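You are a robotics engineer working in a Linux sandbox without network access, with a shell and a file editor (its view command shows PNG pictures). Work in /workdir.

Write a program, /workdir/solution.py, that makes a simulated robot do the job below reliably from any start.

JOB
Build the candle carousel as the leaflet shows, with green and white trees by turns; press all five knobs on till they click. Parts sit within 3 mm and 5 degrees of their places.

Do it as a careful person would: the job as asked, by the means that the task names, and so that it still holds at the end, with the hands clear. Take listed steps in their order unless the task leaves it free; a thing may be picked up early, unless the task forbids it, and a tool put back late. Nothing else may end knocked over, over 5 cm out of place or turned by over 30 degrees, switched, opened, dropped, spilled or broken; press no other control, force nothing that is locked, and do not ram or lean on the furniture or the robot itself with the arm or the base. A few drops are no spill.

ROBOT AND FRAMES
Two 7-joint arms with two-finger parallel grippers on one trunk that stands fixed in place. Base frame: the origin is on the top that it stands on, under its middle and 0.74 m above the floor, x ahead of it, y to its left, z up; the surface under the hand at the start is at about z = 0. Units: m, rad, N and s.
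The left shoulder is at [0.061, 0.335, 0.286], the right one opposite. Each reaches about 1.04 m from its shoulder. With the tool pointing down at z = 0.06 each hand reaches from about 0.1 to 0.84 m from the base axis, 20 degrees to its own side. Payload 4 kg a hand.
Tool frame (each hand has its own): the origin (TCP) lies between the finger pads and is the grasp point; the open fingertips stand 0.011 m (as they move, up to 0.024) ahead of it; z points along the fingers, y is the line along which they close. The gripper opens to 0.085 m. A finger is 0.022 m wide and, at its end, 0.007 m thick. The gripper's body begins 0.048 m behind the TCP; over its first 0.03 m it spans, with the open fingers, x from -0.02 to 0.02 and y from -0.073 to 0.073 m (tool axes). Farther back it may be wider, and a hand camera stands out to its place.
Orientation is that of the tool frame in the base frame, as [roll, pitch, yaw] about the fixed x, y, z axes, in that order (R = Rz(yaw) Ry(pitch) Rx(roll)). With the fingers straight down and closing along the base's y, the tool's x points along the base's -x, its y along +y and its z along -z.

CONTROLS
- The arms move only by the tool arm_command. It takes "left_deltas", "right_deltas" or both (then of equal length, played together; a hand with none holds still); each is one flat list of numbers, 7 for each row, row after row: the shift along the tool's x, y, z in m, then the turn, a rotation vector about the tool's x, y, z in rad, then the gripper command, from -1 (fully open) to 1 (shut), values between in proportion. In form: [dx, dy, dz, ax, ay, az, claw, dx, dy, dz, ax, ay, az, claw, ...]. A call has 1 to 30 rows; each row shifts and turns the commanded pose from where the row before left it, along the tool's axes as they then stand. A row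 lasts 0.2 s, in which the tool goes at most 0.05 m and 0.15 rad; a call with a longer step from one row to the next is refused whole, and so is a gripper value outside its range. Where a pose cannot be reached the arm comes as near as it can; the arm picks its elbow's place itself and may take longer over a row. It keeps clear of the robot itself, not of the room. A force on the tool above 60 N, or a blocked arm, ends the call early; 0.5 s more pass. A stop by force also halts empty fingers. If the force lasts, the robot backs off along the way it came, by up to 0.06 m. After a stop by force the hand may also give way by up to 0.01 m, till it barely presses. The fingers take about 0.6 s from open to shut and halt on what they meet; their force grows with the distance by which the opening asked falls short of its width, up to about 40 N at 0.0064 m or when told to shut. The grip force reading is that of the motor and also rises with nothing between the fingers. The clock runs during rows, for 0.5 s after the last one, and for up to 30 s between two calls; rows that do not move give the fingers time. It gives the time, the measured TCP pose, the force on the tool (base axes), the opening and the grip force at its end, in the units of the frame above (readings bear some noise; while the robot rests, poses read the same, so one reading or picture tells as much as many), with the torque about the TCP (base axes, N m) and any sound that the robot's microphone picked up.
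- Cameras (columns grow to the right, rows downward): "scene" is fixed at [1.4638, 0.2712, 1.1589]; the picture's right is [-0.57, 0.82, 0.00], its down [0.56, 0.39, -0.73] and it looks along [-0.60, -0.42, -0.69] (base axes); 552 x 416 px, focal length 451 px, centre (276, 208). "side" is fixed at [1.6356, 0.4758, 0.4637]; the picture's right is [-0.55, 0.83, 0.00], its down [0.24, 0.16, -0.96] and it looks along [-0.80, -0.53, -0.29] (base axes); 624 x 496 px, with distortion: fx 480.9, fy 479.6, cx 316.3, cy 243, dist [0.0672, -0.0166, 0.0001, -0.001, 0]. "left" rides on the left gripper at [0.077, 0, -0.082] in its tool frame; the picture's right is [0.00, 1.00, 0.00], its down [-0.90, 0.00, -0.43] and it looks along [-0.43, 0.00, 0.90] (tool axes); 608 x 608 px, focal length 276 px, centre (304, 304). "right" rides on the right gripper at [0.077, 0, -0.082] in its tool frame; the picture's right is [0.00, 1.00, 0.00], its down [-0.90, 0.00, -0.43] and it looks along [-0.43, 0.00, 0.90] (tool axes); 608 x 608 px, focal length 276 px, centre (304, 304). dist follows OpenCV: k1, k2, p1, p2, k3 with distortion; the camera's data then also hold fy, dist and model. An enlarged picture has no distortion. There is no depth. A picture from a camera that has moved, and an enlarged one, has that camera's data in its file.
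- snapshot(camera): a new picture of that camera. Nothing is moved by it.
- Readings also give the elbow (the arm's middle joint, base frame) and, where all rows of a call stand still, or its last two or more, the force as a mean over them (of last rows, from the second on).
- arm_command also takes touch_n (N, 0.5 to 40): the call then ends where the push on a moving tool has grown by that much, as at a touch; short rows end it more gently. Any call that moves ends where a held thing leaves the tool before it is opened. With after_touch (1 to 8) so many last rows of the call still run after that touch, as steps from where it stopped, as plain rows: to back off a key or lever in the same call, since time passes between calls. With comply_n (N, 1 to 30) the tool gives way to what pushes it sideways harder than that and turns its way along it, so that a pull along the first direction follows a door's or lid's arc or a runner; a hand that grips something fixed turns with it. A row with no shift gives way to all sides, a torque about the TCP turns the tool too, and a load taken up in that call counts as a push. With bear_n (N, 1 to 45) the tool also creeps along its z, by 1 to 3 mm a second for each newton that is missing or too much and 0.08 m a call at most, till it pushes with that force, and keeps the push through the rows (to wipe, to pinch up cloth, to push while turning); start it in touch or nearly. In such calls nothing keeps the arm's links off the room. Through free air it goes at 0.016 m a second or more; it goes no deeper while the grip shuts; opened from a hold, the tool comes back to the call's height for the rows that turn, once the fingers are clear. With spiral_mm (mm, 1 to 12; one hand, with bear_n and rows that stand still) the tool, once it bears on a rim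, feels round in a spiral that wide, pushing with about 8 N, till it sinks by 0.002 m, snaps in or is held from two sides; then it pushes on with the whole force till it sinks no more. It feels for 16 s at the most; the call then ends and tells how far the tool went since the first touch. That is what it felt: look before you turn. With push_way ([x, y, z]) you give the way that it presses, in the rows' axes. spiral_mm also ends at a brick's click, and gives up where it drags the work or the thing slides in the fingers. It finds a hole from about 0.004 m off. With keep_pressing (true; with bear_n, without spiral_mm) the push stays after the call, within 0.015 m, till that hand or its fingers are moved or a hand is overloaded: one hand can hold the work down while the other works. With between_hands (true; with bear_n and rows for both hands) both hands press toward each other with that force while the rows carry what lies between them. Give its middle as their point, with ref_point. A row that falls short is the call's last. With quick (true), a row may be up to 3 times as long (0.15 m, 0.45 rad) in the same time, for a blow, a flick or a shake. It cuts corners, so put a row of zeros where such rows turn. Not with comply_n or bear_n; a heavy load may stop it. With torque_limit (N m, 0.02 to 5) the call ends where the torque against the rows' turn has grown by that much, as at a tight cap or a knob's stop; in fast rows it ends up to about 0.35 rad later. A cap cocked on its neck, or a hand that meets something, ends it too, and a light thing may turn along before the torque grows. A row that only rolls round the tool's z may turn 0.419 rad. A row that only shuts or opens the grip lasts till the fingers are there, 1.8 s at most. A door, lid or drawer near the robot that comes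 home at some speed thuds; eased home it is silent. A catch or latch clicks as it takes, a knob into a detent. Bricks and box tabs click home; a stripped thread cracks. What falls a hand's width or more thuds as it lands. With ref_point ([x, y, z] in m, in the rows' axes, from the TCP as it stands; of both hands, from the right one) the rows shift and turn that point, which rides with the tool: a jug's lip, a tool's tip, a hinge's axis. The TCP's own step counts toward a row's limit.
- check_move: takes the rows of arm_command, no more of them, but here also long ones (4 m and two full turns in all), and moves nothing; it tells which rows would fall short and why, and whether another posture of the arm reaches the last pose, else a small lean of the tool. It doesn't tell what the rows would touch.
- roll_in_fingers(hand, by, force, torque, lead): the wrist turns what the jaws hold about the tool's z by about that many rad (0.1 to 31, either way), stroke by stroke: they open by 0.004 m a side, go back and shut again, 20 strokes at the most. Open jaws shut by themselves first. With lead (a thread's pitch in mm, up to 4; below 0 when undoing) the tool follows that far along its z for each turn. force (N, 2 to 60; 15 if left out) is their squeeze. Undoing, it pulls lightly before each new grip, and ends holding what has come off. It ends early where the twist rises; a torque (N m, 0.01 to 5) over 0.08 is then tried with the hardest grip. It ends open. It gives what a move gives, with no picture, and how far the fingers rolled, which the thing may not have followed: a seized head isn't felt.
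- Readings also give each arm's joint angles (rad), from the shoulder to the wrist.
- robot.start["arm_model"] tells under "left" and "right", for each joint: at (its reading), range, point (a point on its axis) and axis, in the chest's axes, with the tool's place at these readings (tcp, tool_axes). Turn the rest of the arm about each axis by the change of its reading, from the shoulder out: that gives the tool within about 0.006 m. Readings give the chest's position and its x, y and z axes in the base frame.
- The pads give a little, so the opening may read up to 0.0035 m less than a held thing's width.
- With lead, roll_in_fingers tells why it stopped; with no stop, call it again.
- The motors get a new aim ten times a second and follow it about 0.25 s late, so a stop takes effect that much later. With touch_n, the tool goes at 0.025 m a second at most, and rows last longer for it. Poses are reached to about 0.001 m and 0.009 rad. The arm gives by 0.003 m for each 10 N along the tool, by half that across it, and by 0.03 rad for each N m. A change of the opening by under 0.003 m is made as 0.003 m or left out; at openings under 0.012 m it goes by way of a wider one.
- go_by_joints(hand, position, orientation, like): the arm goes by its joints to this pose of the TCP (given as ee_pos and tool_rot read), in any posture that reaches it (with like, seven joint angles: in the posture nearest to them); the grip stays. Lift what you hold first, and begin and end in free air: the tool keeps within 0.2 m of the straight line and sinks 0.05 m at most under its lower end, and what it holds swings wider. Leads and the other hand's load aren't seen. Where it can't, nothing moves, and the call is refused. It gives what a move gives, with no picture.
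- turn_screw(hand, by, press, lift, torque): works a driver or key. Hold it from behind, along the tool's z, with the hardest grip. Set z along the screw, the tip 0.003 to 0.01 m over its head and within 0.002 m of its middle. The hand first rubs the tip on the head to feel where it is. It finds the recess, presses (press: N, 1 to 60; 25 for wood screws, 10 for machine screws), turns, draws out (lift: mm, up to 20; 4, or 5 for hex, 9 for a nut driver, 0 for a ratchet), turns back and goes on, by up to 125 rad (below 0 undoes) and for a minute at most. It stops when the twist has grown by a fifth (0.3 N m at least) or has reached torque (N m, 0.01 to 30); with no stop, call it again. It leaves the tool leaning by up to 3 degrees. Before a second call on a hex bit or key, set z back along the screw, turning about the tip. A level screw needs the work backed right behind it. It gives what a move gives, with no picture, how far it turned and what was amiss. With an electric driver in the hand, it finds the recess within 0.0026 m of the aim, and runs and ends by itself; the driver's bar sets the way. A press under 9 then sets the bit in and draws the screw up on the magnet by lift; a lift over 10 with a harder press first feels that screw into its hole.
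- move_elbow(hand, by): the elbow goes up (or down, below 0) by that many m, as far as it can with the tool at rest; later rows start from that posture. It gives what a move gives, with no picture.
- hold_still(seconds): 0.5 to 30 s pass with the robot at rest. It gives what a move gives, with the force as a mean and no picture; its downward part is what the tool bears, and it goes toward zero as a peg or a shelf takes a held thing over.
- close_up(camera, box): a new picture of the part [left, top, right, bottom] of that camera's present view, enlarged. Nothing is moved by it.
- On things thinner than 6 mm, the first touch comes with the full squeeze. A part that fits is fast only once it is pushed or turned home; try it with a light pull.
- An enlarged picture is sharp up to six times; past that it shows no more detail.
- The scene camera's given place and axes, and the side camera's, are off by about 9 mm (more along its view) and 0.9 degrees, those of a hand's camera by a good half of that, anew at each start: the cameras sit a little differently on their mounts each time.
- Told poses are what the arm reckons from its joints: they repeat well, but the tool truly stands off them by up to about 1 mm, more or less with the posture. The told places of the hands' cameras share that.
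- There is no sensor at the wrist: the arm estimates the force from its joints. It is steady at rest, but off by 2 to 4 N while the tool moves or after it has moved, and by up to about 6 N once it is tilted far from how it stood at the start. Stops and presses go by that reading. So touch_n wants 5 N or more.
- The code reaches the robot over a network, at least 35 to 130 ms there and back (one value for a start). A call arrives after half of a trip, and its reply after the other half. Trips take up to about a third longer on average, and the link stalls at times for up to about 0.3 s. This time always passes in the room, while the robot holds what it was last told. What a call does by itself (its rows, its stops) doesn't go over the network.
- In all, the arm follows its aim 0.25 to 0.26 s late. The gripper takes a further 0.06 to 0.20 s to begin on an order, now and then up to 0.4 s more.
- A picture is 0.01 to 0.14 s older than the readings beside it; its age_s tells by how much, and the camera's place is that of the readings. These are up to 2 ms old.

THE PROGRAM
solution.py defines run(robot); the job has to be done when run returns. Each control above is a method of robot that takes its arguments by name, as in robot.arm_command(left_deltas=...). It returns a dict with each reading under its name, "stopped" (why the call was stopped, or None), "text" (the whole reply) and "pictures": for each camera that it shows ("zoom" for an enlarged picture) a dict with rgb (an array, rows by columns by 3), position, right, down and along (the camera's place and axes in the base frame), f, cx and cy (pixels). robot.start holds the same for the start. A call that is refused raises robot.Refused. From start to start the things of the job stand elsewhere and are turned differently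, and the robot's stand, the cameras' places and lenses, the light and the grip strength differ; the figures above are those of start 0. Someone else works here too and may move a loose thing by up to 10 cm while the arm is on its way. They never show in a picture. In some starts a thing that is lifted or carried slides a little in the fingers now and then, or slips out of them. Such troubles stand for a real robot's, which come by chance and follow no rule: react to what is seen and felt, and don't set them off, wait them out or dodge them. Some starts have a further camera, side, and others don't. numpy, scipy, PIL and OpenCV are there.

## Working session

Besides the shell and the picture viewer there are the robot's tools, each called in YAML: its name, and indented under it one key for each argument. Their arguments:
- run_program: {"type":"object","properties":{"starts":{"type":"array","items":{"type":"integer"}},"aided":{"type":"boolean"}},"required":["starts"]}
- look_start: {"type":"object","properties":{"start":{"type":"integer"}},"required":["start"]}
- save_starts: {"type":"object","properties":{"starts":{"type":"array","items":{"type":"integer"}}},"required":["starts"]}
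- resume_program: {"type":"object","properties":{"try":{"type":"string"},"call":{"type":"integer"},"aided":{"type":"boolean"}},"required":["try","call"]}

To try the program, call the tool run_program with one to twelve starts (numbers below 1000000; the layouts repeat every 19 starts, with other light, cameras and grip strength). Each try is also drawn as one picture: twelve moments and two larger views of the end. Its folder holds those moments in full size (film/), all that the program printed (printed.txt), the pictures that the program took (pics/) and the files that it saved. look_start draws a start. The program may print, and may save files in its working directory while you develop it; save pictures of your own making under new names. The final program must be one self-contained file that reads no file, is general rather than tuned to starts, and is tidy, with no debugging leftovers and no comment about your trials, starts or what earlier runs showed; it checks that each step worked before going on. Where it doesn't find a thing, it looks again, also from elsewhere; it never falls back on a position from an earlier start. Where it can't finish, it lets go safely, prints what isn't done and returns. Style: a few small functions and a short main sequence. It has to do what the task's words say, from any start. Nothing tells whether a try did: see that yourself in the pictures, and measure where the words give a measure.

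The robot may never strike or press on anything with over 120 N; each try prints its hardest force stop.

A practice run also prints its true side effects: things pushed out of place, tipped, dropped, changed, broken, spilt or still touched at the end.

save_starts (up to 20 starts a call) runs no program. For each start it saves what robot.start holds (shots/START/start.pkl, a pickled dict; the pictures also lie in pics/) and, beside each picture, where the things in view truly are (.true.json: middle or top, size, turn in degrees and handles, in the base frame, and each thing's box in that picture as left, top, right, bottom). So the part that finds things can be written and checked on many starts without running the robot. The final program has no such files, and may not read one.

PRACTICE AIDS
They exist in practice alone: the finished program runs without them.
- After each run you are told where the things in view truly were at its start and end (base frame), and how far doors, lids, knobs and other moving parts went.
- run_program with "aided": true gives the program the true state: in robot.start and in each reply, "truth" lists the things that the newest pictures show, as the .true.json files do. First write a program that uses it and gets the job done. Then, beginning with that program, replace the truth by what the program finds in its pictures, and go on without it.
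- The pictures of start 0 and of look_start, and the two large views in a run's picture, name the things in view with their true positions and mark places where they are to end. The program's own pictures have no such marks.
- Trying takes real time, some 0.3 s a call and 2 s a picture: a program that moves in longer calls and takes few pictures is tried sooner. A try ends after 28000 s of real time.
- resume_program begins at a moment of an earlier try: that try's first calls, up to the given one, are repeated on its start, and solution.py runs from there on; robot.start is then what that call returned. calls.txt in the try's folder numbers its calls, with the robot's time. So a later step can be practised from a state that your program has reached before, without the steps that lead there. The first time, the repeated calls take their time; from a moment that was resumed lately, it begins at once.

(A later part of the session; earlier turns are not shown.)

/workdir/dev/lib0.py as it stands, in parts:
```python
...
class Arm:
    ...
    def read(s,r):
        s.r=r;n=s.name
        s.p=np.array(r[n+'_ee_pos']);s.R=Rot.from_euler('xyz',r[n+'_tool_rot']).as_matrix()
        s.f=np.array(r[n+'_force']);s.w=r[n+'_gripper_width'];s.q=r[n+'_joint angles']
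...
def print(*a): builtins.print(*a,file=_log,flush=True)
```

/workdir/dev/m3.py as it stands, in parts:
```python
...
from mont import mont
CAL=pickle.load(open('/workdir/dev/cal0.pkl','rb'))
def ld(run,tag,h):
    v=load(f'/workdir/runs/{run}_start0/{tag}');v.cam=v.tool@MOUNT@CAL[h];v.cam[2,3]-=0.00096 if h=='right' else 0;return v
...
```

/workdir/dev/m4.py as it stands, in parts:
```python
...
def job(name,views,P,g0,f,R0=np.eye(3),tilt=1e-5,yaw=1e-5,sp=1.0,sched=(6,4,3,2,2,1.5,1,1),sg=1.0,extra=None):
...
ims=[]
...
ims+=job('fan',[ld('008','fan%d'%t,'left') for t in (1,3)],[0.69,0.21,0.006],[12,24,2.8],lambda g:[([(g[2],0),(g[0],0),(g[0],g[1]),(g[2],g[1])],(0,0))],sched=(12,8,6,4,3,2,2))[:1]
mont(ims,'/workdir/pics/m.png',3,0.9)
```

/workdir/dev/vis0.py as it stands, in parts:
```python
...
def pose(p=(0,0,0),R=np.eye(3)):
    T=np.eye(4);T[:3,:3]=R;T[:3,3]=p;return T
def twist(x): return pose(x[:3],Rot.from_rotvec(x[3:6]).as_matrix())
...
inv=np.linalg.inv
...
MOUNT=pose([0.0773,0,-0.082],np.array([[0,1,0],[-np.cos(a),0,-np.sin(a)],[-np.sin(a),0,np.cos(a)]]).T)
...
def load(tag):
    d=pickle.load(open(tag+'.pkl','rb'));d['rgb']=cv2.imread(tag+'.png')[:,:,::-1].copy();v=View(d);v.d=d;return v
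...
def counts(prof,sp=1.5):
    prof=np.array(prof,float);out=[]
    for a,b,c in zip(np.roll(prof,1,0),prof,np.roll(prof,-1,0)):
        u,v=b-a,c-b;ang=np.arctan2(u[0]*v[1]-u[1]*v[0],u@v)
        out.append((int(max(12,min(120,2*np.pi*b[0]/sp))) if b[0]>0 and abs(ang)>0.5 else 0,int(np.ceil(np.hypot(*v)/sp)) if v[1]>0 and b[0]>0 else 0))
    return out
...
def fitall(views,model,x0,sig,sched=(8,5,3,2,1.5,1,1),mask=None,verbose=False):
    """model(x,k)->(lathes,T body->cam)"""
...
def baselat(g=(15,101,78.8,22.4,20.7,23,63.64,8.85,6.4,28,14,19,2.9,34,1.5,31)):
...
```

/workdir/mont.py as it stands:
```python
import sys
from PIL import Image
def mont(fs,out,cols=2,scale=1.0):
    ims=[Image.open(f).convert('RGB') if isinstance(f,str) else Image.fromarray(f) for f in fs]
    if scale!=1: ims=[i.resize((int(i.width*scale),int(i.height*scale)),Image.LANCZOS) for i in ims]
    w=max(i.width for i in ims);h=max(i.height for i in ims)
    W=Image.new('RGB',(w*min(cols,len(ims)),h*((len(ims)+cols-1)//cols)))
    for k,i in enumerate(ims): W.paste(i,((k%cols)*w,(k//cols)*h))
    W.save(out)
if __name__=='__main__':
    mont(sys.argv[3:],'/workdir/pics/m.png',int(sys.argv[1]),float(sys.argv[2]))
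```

View /workdir/pics/m.png

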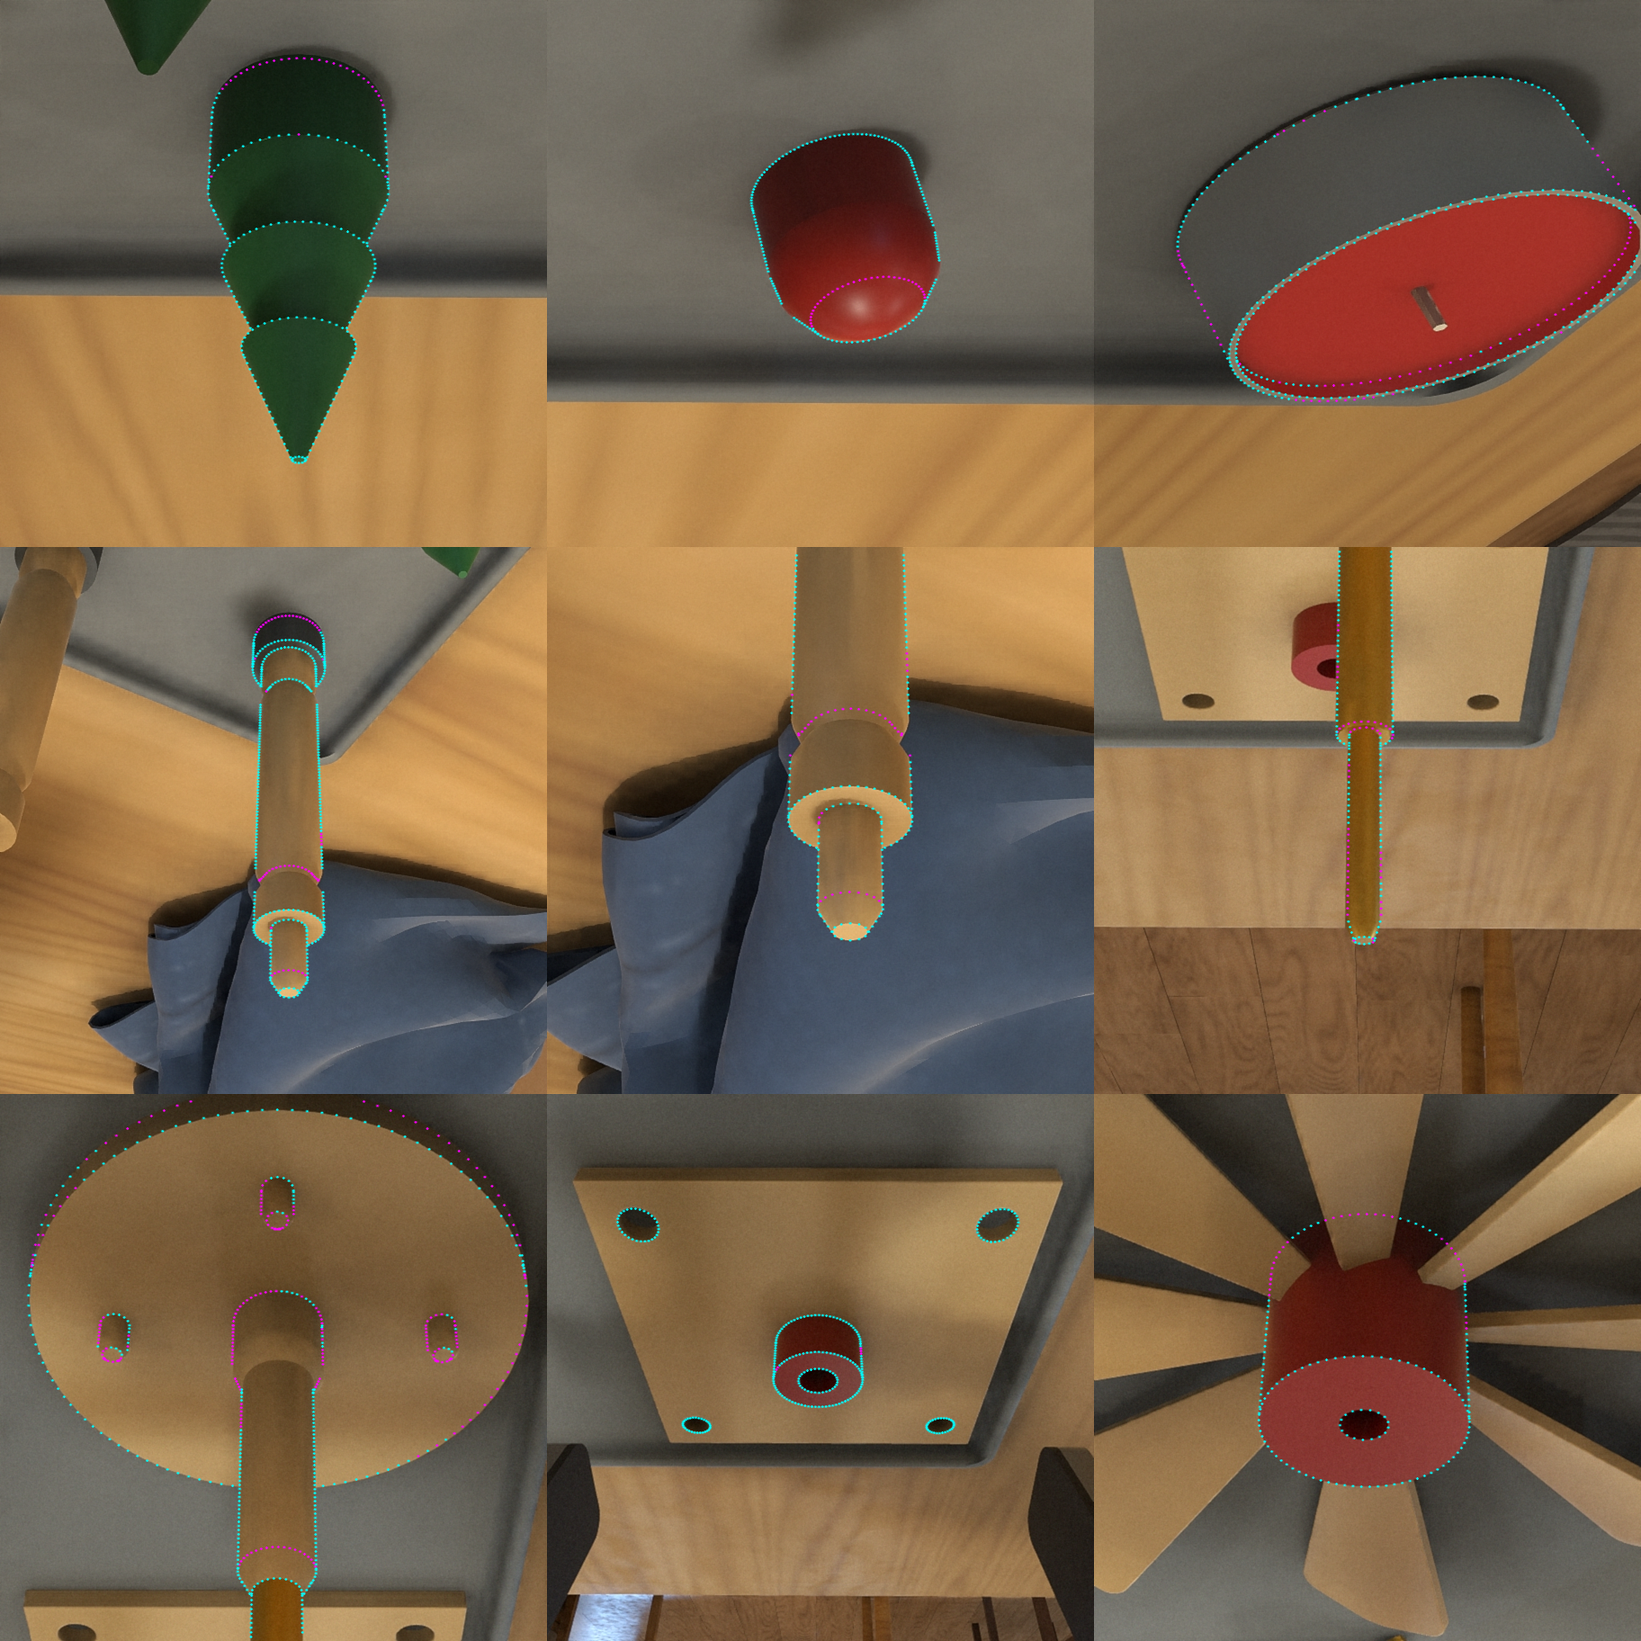

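```bash
cd /workdir; cat > dev/m5.py <<'E'
from m3 import *
C=[counts(p,2.5) for p,_ in baselat()];C[0][1]=(0,0)
G=(15,100,78,22.2,20.5,23,63,8.8,6.3,28,14,19,2.9,34,1.5,31)
def body(x): return pose([x[6],x[7],x[8]],Rot.from_euler('z',x[9]).as_matrix())
for name,V in (('left',[load('/workdir/runs/008_start0/z%02d'%k) for k in (0,1,2,3,4)]),('right',[load('/workdir/runs/005_start0/z%02d'%k) for k in range(13)]),('right',[load('/workdir/runs/005_start0/c%02d'%k) for k in range(13)])):
  for sf,ss in ((1e-6,1e-6),(.01,1e-6),(.01,.01)):
    def model(x,k):
        LA=[(np.array(p)*[1+x[11],1],np.array(xy)*(1+x[11]),c) for (p,xy),c in zip(baselat(G),C)]
        return LA,np.diag([1+x[10],1+x[10],1,1])@inv(V[k].tool@MOUNT@twist(x))@body(x)
    x0=np.r_[CAL[name][:3,3],Rot.from_matrix(CAL[name][:3,:3]).as_rotvec(),.6235,-.03,0.001,0.053,0,0]
    x,s,dbg=fitall(V,model,x0,[.005]*3+[.01]*3+[.003,.003,.002,.02,sf,ss],sched=(3,2,1.5,1,1),mask=mask)
    print(name,(x*1e3).round(1).tolist(),(s*1e3)[[2,8,10,11]],np.mean([d[3].mean() for d in dbg]).round(4))
E
cd dev; time python3 m5.py
```

```text
left [3.2, 5.7, 4.4, 2.4, -13.4, 3.6, 623.7, -29.5, 0.0, 48.2, 0.0, 0.0] [0.109 0.11  0.001 0.001] 0.3949
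left [3.2, 5.7, 4.4, 2.4, -13.4, 3.6, 623.7, -29.5, 0.0, 48.2, 0.3, 0.0] [0.208 0.116 1.019 0.001] 0.3949
left [3.2, 5.9, 3.5, 2.9, -13.4, 3.6, 623.7, -29.5, 0.1, 48.1, -6.9, 10.6] [0.306 0.119 1.809 2.372] 0.3978
right [-1.3, 3.9, -1.4, 2.6, -8.6, -2.5, 623.5, -30.3, 0.8, 56.9, 0.0, 0.0] [0.055 0.054 0.001 0.001] 0.4139
right [-1.3, 3.9, -1.4, 2.6, -8.6, -2.5, 623.5, -30.3, 0.8, 56.9, 0.1, 0.0] [0.158 0.057 0.788 0.001] 0.4139
right [-1.2, 4.2, -3.2, 3.1, -9.2, -3.0, 623.4, -30.3, 1.3, 57.4, -11.1, 17.7] [0.231 0.064 1.07  1.422] 0.4196
right [-1.5, 3.8, -1.4, 2.0, -7.5, -4.7, 623.4, -30.3, 1.0, 59.3, -0.0, 0.0] [0.109 0.11  0.001 0.001] 0.4484
right [-1.5, 3.8, -1.4, 2.0, -7.5, -4.7, 623.4, -30.3, 1.0, 59.4, -0.1, 0.0] [0.301 0.117 1.559 0.001] 0.4485
right [-1.6, 4.1, -4.3, 2.6, -7.6, -4.8, 623.4, -30.3, 1.4, 59.5, -10.8, 22.1] [0.49  0.128 2.023 2.885] 0.4504
real	0m32.347s
user	0m32.406s
sys	0m0.148s
```

```bash
cd /workdir/dev; python3 - <<'E'
from vis0 import *
pickle.dump({'left':twist(np.array([3.2,5.7,4.4,2.4,-13.4,3.6])/1e3),'right':twist(np.array([-1.3,3.9,-1.4,2.6,-8.6,-2.5])/1e3)},open('cal0.pkl','wb'))
s=open('m4.py').read().replace("mont(ims,","""ims=ims[1:2]
FV=[ld('009','fin%d'%t,'left') for t in (1,2,3)]
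def ray(v,u): d=v.cam[:3,:3]@np.r_[(np.array(u)-v.c)/v.f,1];return v.cam[:3,3]+d*(0.015-v.cam[2,3])/d[2]
a,b=ray(FV[0],(196/.8,(730-486)/.8)),ray(FV[0],(419/.8,(630-486)/.8));z=(b-a)/np.linalg.norm(b-a);print(a,b,np.linalg.norm(b-a))
ims+=job('fin',FV,a,[9,10,5,16,1,31,2.8,4.3],lambda g:[([(g[6],1.5),(g[7],0),(g[0],0),(g[0],g[1]),(g[2],g[3]),(g[4],g[5]),(0,g[5]),(0,9),(g[6],9)],(0,0))],R0=np.column_stack([[0,0,1],np.cross(z,[0,0,1]),z]),tilt=.05,yaw=.05,sp=.6,sched=(14,10,8,6,4,3,2,2))
ims+=job('knob2',[ld('008','knob%d'%k,'right') for k in (0,1)],[0.6733,-0.405,0.006],[9,10,8.4,14.2,6,18.2,3,20],lambda g:[([(0,0),(g[0],0),(g[0],g[1]),(g[2],g[3]),(g[4],g[5]),(g[6],g[7]),(0,g[7])],(0,0))],sp=.5,sched=(12,8,6,4,3,2,2))
mont(ims,""")
open('m4.py','w').write(s)
E
python3 m4.py
```

```text
tree [-0.148 -0.375 -0.041  0.    -0.003 -0.008]
   [12.04, 13.27, 6.98, 25.35, 9.83, 4.51, 37.4, 7.0, 0.59, 53.13]
   [0.03, 0.18, 0.18, 0.18, 0.03, 0.1, 0.18, 0.03, 0.05, 0.19]
knob [ 0.155 -0.57  -0.526  0.005  0.     0.002]
   [8.97, 10.14, 8.43, 14.17, 5.98, 18.11, 21.0]
   [0.04, 0.65, 0.12, 0.31, 0.13, 0.15, 1.0]
candle [ 0.221 -1.015 -0.476  0.003  0.001 -0.   ]
   [19.04, 17.13, 18.34, 15.35, 17.61, 1.06]
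   [0.01, 0.25, 0.01, 0.25, 0.36, 0.25]
pillar [-0.037  0.07  -0.45   0.001 -0.001 -0.   ]
   [7.51, 10.0, 18.0, 5.39, 21.5, 24.29, 80.0, 83.05, 85.97, 96.12, 3.81, 108.16, 2.03, 111.14, 10.01, 10.98]
   [0.01, 1.0, 1.0, 0.51, 0.64, 0.28, 1.0, 0.62, 0.89, 0.09, 0.02, 0.14, 0.05, 0.1, 0.03, 0.1]
tt [  0.098   0.832   0.301  -0.002   0.007 -12.998]
   [49.96, 6.62, 8.99, 17.97, 6.97, 23.67, 69.87, 4.44, 74.76, 122.42, 2.44, 153.56, 1.49, 155.71, 32.97, 2.96, 12.76, 1.92, 15.06]
   [0.02, 0.15, 0.06, 0.85, 0.02, 0.66, 0.18, 0.01, 0.15, 0.16, 0.02, 0.32, 0.06, 0.15, 0.04, 0.04, 0.45, 0.05, 0.18]
roof [ -0.458   0.545  -0.273   0.003  -0.001 -12.92 ]
   [12.95, 6.17, 20.25, 5.66, 44.56, 4.96]
   [0.02, 0.28, 0.28, 0.03, 0.03, 0.03]
fan [-0.458  0.561  0.612  0.004  0.004 -0.002]
   [12.97, 23.69, 3.0]
   [0.02, 0.22, 0.06]
[0.707 0.322 0.015] [0.689 0.296 0.015] 0.031244219852672252
fin [-0.423 -0.564  0.035 -1.32  15.692 22.536]
   [9.07, 9.79, 4.99, 16.35, 0.81, 31.21, 2.8, 4.3]
   [0.04, 0.15, 0.15, 0.37, 0.07, 0.16, 1.0, 1.0]
knob2 [ 0.175 -0.596 -0.544  0.004  0.004  0.   ]
   [8.98, 10.05, 8.49, 14.04, 5.99, 18.06, 3.1, 20.02]
   [0.04, 0.7, 0.13, 0.33, 0.25, 0.28, 0.22, 0.19]
```

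View /workdir/pics/m.png

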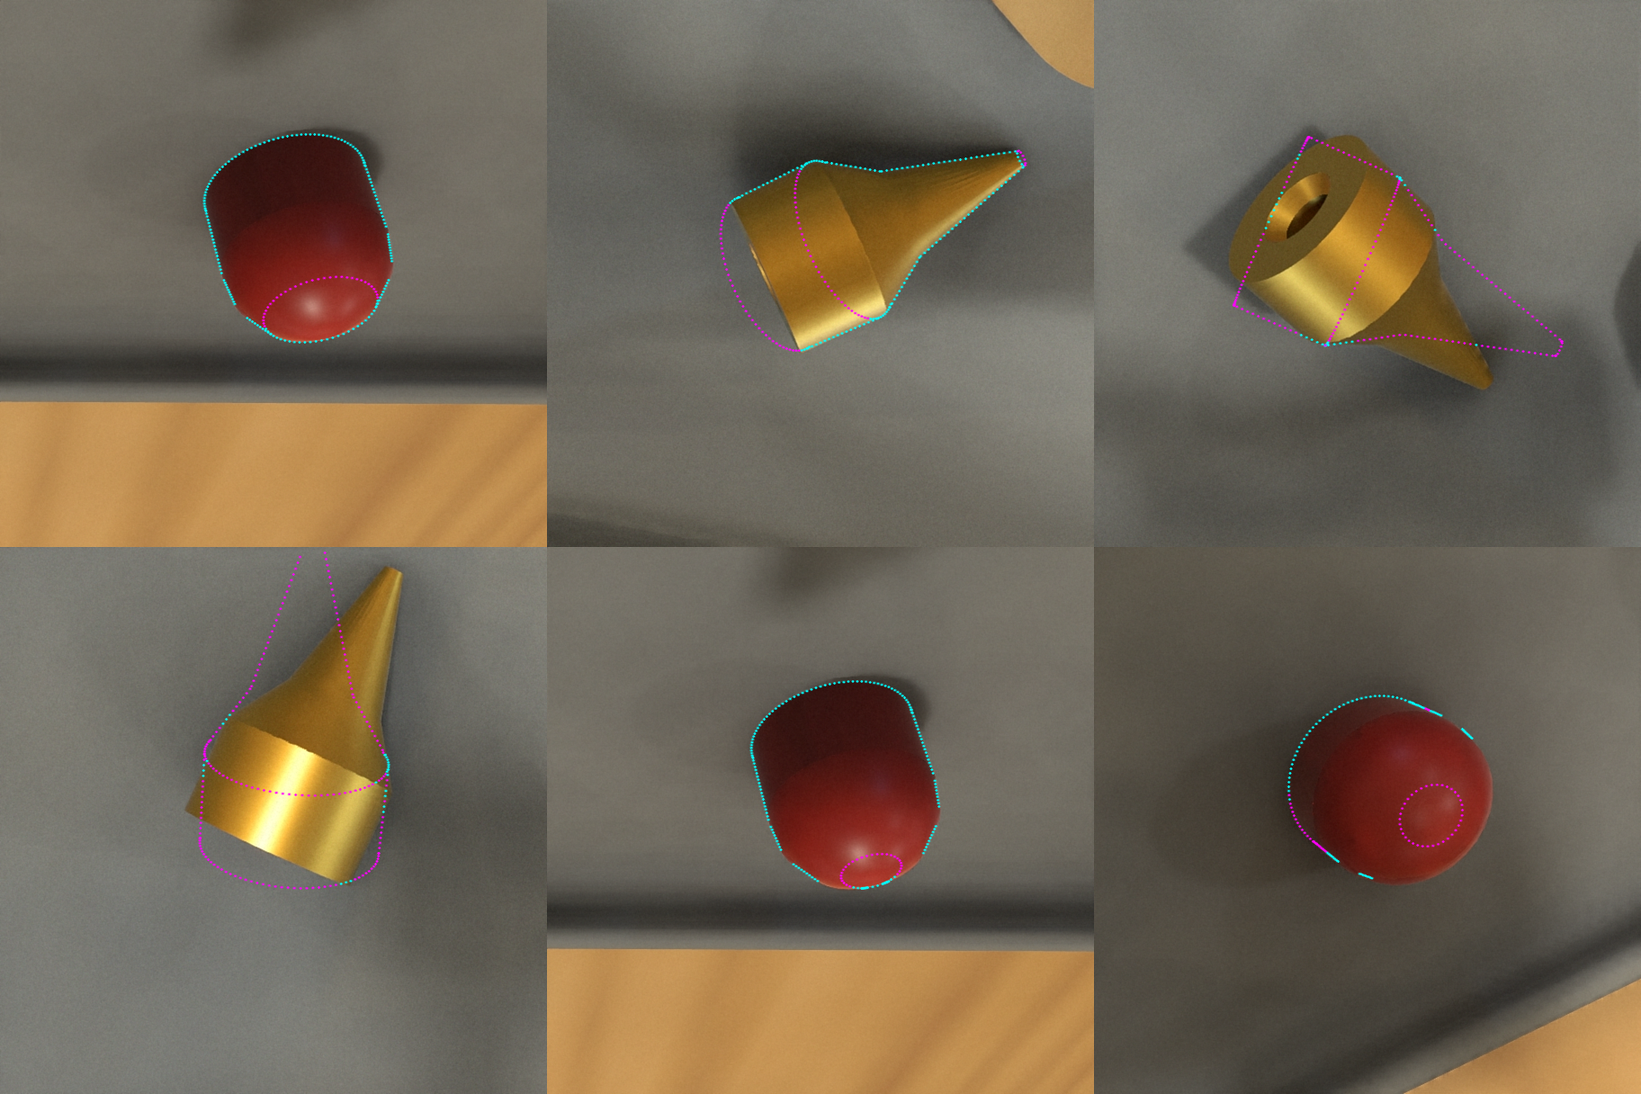

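```bash
cd /workdir; ls; ls dev runs; cat dev/lib0.py; cat dev/vis0.py
```

```text
dev
mont.py
pics
runs
shots
solution.py
start0
dev:
cal0.npy
cal0.pkl
e1.py
e2.py
e3.py
e4.py
e5.py
e6.py
e7.py
lib0.py
m1.py
m2.py
m3.py
m4.py
m5.py
vis0.py

runs:
002_start0
003_start0
004_start1
004_start2
004_start4
004_start9
005_start0
006_start0
007_start2
008_start0
009_start0
import numpy as np, cv2, pickle, time
from scipy.spatial.transform import Rotation as Rot
def down(yaw=0.0, pitch=0.0):
    return Rot.from_euler('z',yaw).as_matrix()@Rot.from_euler('y',pitch).as_matrix()@np.diag([-1.,1,-1])
class Arm:
    def __init__(s,robot,name):
        s.robot=robot;s.name=name;s.claw=-1.;s.read(robot.start);s.cp=s.p;s.cR=s.R
    def read(s,r):
        s.r=r;n=s.name
        s.p=np.array(r[n+'_ee_pos']);s.R=Rot.from_euler('xyz',r[n+'_tool_rot']).as_matrix()
        s.f=np.array(r[n+'_force']);s.w=r[n+'_gripper_width'];s.q=r[n+'_joint angles']
    def rows(s,p,R,step=0.04,turn=0.14):
        rv=Rot.from_matrix(s.cR.T@R).as_rotvec();d=np.asarray(p)-s.cp
        n=int(max(1,np.ceil(np.linalg.norm(d)/step),np.ceil(np.linalg.norm(rv)/turn)))
        out=[];Rc=s.cR
        for i in range(n):
            out.append([*(Rc.T@d/n),*(rv/n),s.claw]);Rc=Rc@Rot.from_rotvec(rv/n).as_matrix()
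        return out
    def send(s,rows,**k):
        r=s.robot.arm_command(**{s.name+'_deltas':[float(v) for x in rows for v in x]},**k);s.read(r)
        for x in rows:
            s.cp=s.cp+s.cR@np.array(x[:3]);s.cR=s.cR@Rot.from_rotvec(x[3:6]).as_matrix()
        if r['stopped'] or np.linalg.norm(s.cp-s.p)>0.006: print('RESET',r['stopped']);s.cp,s.cR=s.p,s.R
        return r
    def go(s,p,R=None,step=0.04,wait=0,**k):
        R=s.cR if R is None else R
        rows=s.rows(p,R,step)
        while len(rows)>30:
            s.send(rows[:30],**k);rows=s.rows(p,R,step)
        r=s.send(rows+[[0]*6+[s.claw]]*min(wait,30-len(rows)),**k)
        print(s.name,'go',np.round(p,4),'err mm',np.round((s.p-p)*1e3,1),'rot',np.round(Rot.from_matrix(s.R.T@R).as_rotvec()*1e3,1),'f',s.f,r['stopped'],r['t'],np.round(s.q,2))
        return r
    def grip(s,w):
        s.claw=float(np.clip(1-2*w/0.085,-1,1));r=s.send([[0]*6+[s.claw]]);print('grip',w,s.w,r[s.name+'_gripper_force']);return r
    def snap(s,tag=None):
        pic=s.robot.snapshot(camera=s.name)['pictures'][s.name]
        if tag: keep(tag,pic,s)
        return pic
    def zoom(s,P,r,tag=None,pic=None):
        c=s.p+s.R@np.array([0.077,0,-0.082])
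        ax=s.R@np.array([[0,1,0],[-0.9018,0,-0.4321],[-0.4321,0,0.9018]]).T
        v=ax.T@(np.asarray(P)-c);u=304+275.8*v[:2]/v[2];h=max(51,275.8*r/v[2])
        u=np.clip(u,h,608-h)
        z=s.robot.close_up(camera=s.name,box=[int(u[0]-h),int(u[1]-h),int(u[0]+h),int(u[1]+h)])['pictures']['zoom']
        if tag: keep(tag,z,s)
        return z
def keep(tag,pic,arm=None):
    cv2.imwrite(tag+'.png',pic['rgb'][:,:,::-1])
    d={k:v for k,v in pic.items() if k!='rgb'}
    if arm: d['p']=arm.p;d['R']=arm.R;d['w']=arm.w
    pickle.dump(d,open(tag+'.pkl','wb'))
def lookfrom(arm,target,dist,R):
    along=R@np.array([-0.4321,0,0.9018])
    return np.asarray(target)-along*dist-R@np.array([0.077,0,-0.082])
import builtins
_log=open('log.txt','w')
def print(*a): builtins.print(*a,file=_log,flush=True)
import numpy as np, cv2, pickle
from scipy.spatial.transform import Rotation as Rot
from scipy import ndimage
np.set_printoptions(precision=3,suppress=True,linewidth=200)
MM=1e-3
def pose(p=(0,0,0),R=np.eye(3)):
    T=np.eye(4);T[:3,:3]=R;T[:3,3]=p;return T
def twist(x): return pose(x[:3],Rot.from_rotvec(x[3:6]).as_matrix())
def put(T,P): return P@T[:3,:3].T+T[:3,3]
inv=np.linalg.inv
a=np.radians(25.6)
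MOUNT=pose([0.0773,0,-0.082],np.array([[0,1,0],[-np.cos(a),0,-np.sin(a)],[-np.sin(a),0,np.cos(a)]]).T)
class View:
    def __init__(s,pic):
        s.rgb=pic['rgb'];s.f=pic['f'];s.c=np.array([pic['cx'],pic['cy']])-0.5
        s.told=pose(pic['position'],Rot.from_matrix(np.column_stack([pic['right'],pic['down'],pic['along']])).as_matrix())
        s.tool=s.told@inv(MOUNT)
        s.lab=cv2.GaussianBlur(cv2.cvtColor(s.rgb.astype(np.float32)/255,cv2.COLOR_RGB2Lab),(0,0),0.8)
    def px(s,P): return s.f*P[...,:2]/P[...,2:]+s.c
def load(tag):
    d=pickle.load(open(tag+'.pkl','rb'));d['rgb']=cv2.imread(tag+'.png')[:,:,::-1].copy();v=View(d);v.d=d;return v
def inside(poly,r,z):
    a=poly;b=np.roll(poly,-1,0);res=np.zeros(r.shape,bool)
    for (r0,z0),(r1,z1) in zip(a,b):
        if z0!=z1: res^=((z0>z)!=(z1>z))&(r<r0+(z-z0)*(r1-r0)/(z1-z0))
    return res
def samples(lathes,eye,n=None):
    """lathes: list of (profile mm, (x,y) mm). fixed count of samples for given topology"""
    P=[];N=[];ok=[]
    for prof,xy,cnt in lathes:
        prof=np.array(prof,float)*MM;o=np.array([*xy,0])*MM;e=eye-o
        rho,phi=np.hypot(*e[:2]),np.arctan2(e[1],e[0])
        for i,(r,z) in enumerate(prof):
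            if not cnt[i][0]: continue
            t=np.linspace(0,2*np.pi,cnt[i][0],endpoint=False)
            p=np.column_stack([r*np.cos(t),r*np.sin(t),z+0*t]);P.append(p+o);N.append(np.cross(p-e,np.column_stack([-np.sin(t),np.cos(t),0*t])));ok.append(np.ones(len(t),bool))
        for i,(a,b) in enumerate(zip(prof,np.roll(prof,-1,0))):
            k=cnt[i][1]
            if not k: continue
            nr,nz=b[1]-a[1],a[0]-b[0]
            r,z=(a+np.outer((np.arange(k)+.5)/k,b-a)).T
            c=(nr*r+nz*(z-e[2]))/(nr*rho)
            for sg in (1,-1):
                t=phi+sg*np.arccos(np.clip(c,-1,1))
                P.append(np.column_stack([r*np.cos(t),r*np.sin(t),z])+o);N.append(np.column_stack([nr*np.cos(t),nr*np.sin(t),nz+0*t]));ok.append(abs(c)<1)
    return np.vstack(P),np.vstack(N),np.concatenate(ok)
def counts(prof,sp=1.5):
    prof=np.array(prof,float);out=[]
    for a,b,c in zip(np.roll(prof,1,0),prof,np.roll(prof,-1,0)):
        u,v=b-a,c-b;ang=np.arctan2(u[0]*v[1]-u[1]*v[0],u@v)
        out.append((int(max(12,min(120,2*np.pi*b[0]/sp))) if b[0]>0 and abs(ang)>0.5 else 0,int(np.ceil(np.hypot(*v)/sp)) if v[1]>0 and b[0]>0 else 0))
    return out
def visible(lathes,P,eye):
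    d=eye-P;d/=np.linalg.norm(d,axis=1)[:,None]
    Q=(P[:,None]+d[:,None]*(np.r_[0.7:30:0.7,30:120:2]*MM)[None,:,None])/MM
    hid=np.zeros(len(P),bool)
    for prof,xy,_ in lathes:
        r=np.hypot(Q[...,0]-xy[0],Q[...,1]-xy[1]);p=np.array(prof,float)
        hid|=(inside(p,r+0.05,Q[...,2]+0.05)&inside(p,np.maximum(r-0.05,0),Q[...,2]+0.05)).any(1)
    return ~hid
def profile(v,u,n,S):
    s=np.arange(-S-1,S+1.1,0.5);t=n[:,::-1]*[1,-1]
    acc=0
    for k in (-2,-1,0,1,2):
        q=((u+k*t)[:,None]+n[:,None]*s[None,:,None]).astype(np.float32)
        acc=acc+cv2.remap(v.lab,q[...,0],q[...,1],cv2.INTER_LINEAR,borderMode=cv2.BORDER_REPLICATE)/5
    return s[2:-2],np.linalg.norm(acc[:,4:]-acc[:,:-4],axis=2)/2
def normals(v,Pc,Nc):
    n=Nc[:,:2]/np.linalg.norm(Nc[:,:2],axis=1)[:,None];return n
def fitall(views,model,x0,sig,sched=(8,5,3,2,1.5,1,1),mask=None,verbose=False):
    """model(x,k)->(lathes,T body->cam)"""
    x=np.array(x0,float);sig=np.array(sig,float)
    for sc in sched:
        A=[];B=[];W=[];dbg=[]
        for k,v in enumerate(views):
            la,T=model(x,k);eye=inv(T)[:3,3];P,N,ok=samples(la,eye);Pc=put(T,P);u=v.px(Pc)
            ok&=(u>4).all(1)&(u<np.array(v.rgb.shape[1::-1])-5).all(1)
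            ok[ok]=visible(la,P[ok],eye)
            if mask: ok&=mask(v,k,u,Pc)
            n=normals(v,Pc,N@T[:3,:3].T)[ok];u=u[ok]
            J=[]
            for j in range(len(x)):
                y=x.copy();y[j]+=sig[j]*1e-3;l2,T2=model(y,k);P2=samples(l2,inv(T2)[:3,3])[0]
                J.append(((v.px(put(T2,P2))[ok]-u)*n).sum(1)*1e3)
            s,g=profile(v,u,n,int(3*sc+2))
            pk=(g>=np.roll(g,1,1))&(g>=np.roll(g,-1,1));pk[:,[0,-1]]=False
            w=pk*(g/(g+3))**2*np.exp(-s**2/2/sc**2);i=np.clip(w.argmax(1),1,len(s)-2);r=np.arange(len(i))
            a,b,c=g[r,i-1],g[r,i],g[r,i+1];d=s[i]+0.25*(a-c)/np.minimum(a-2*b+c,-1e-6)*pk[r,i]
            A.append(np.array(J).T);B.append(d);W.append(w[r,i]);dbg.append((u,n,d,w[r,i]))
        A=np.vstack(A);B=np.concatenate(B);W=np.concatenate(W);dx=np.zeros(len(x))
        for it in range(6):
            w=W/(1+((B-A@dx)/(0.6*sc))**2)/(sc**2)
            H=A.T@(A*w[:,None])+np.eye(len(x));dx=np.linalg.solve(H,A.T@(w*B)-(x-x0)/sig)
        x=x+dx*sig
        if verbose: print(sc,np.median(abs(B-A@dx)),W.mean())
    return x,sig*np.sqrt(np.diag(inv(H))),dbg
def draw(v,dbg,k=1):
    im=cv2.resize(v.rgb,None,fx=k,fy=k,interpolation=cv2.INTER_CUBIC)
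    for u,w in zip(dbg[0],dbg[3]): cv2.circle(im,tuple(np.round(((u+.5)*k-.5)*16).astype(int)),12,(0,255,255) if w>0.15 else (255,0,255),-1,cv2.LINE_AA,4)
    return im

def edgemaps(v):
    lab=cv2.GaussianBlur(v.lab,(0,0),1.0);gx,gy=cv2.Sobel(lab,-1,1,0,scale=1/8),cv2.Sobel(lab,-1,0,1,scale=1/8)
    xx,xy,yy=(gx*gx).sum(2),(gx*gy).sum(2),(gy*gy).sum(2)
    G=[np.sqrt(np.maximum(xx*np.cos(a)**2+xy*np.sin(2*a)+yy*np.sin(a)**2,0)) for a in np.arange(8)*np.pi/8]
    G=[np.maximum(G[k]-G[(k+4)%8],0) for k in range(8)]
    return [(g/(g+1.5)).astype(np.float32) for g in G]
def coarse(v,model,x0,sig,k=0):
    rg=np.random.default_rng(0);x0=np.array(x0,float);sig=np.array(sig,float)
    la,T=model(x0,k);eye=inv(T)[:3,3];P,N,ok=samples(la,eye);ok[ok]=visible(la,P[ok],eye);i=np.flatnonzero(ok);i=rg.permutation(i)[:250];P=P[i]
    u=v.px(put(T,P));n=(N[i]@T[:3,:3].T)[:,:2];o=np.round(np.arctan2(n[:,1],n[:,0])/np.pi*8).astype(int)%8
    J=np.array([(v.px(put(model(x0+np.eye(len(x0))[j]*sig*1e-3,k)[1],P))-u)*1e3 for j in range(len(x0))])
    G=edgemaps(v);spread=np.sqrt((J**2).sum(0).mean());Z=rg.normal(size=(4000,len(x0)))*1.2
    for b in (spread/8,spread/16,spread/40,1):
        b=max(b,1);M=np.array([cv2.GaussianBlur(g,(0,0),b) for g in G]);q=np.clip(np.round(u+np.tensordot(Z,J,1)).astype(int),0,607)
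        s=M[o,q[...,1],q[...,0]].mean(1);s=s/s.max()-0.004*(Z**2).sum(1);best=Z[np.argsort(-s)[:60]]
        Z=np.vstack([best,np.repeat(best,30,0)+rg.normal(size=(1800,len(x0)))*np.minimum(0.5,b/np.sqrt((J**2).mean((1,2))+1e-9))])
    return x0+best[0]*sig
def mask(v,k,u,Pc):
    d=cv2.dilate((v.rgb.max(2)<45).astype(np.uint8),np.ones((9,9)));ui=np.clip(u.astype(int),0,607);return d[ui[:,1],ui[:,0]]==0
def baselat(g=(15,101,78.8,22.4,20.7,23,63.64,8.85,6.4,28,14,19,2.9,34,1.5,31)):
    H,Rw,rc,ro,ri,rh,sc,so,si,sh,dr,dh,pr,ph,pt,pc=g
    L=[([(0,0),(Rw,0),(Rw,H),(dr,H),(dr,dh),(pr,dh),(pr,pc),(pt,ph),(0,ph)],(0,0))]
    for k in range(4):
        a=k*np.pi/2
        L.append(([(ri,H),(ro,H),(ro,rh),(ri,rh)],(rc*np.cos(a),rc*np.sin(a))))
        a+=np.pi/4
        L.append(([(si,H),(so,H),(so,sh),(si,sh)],(sc*np.cos(a),sc*np.sin(a))))
    return L
```

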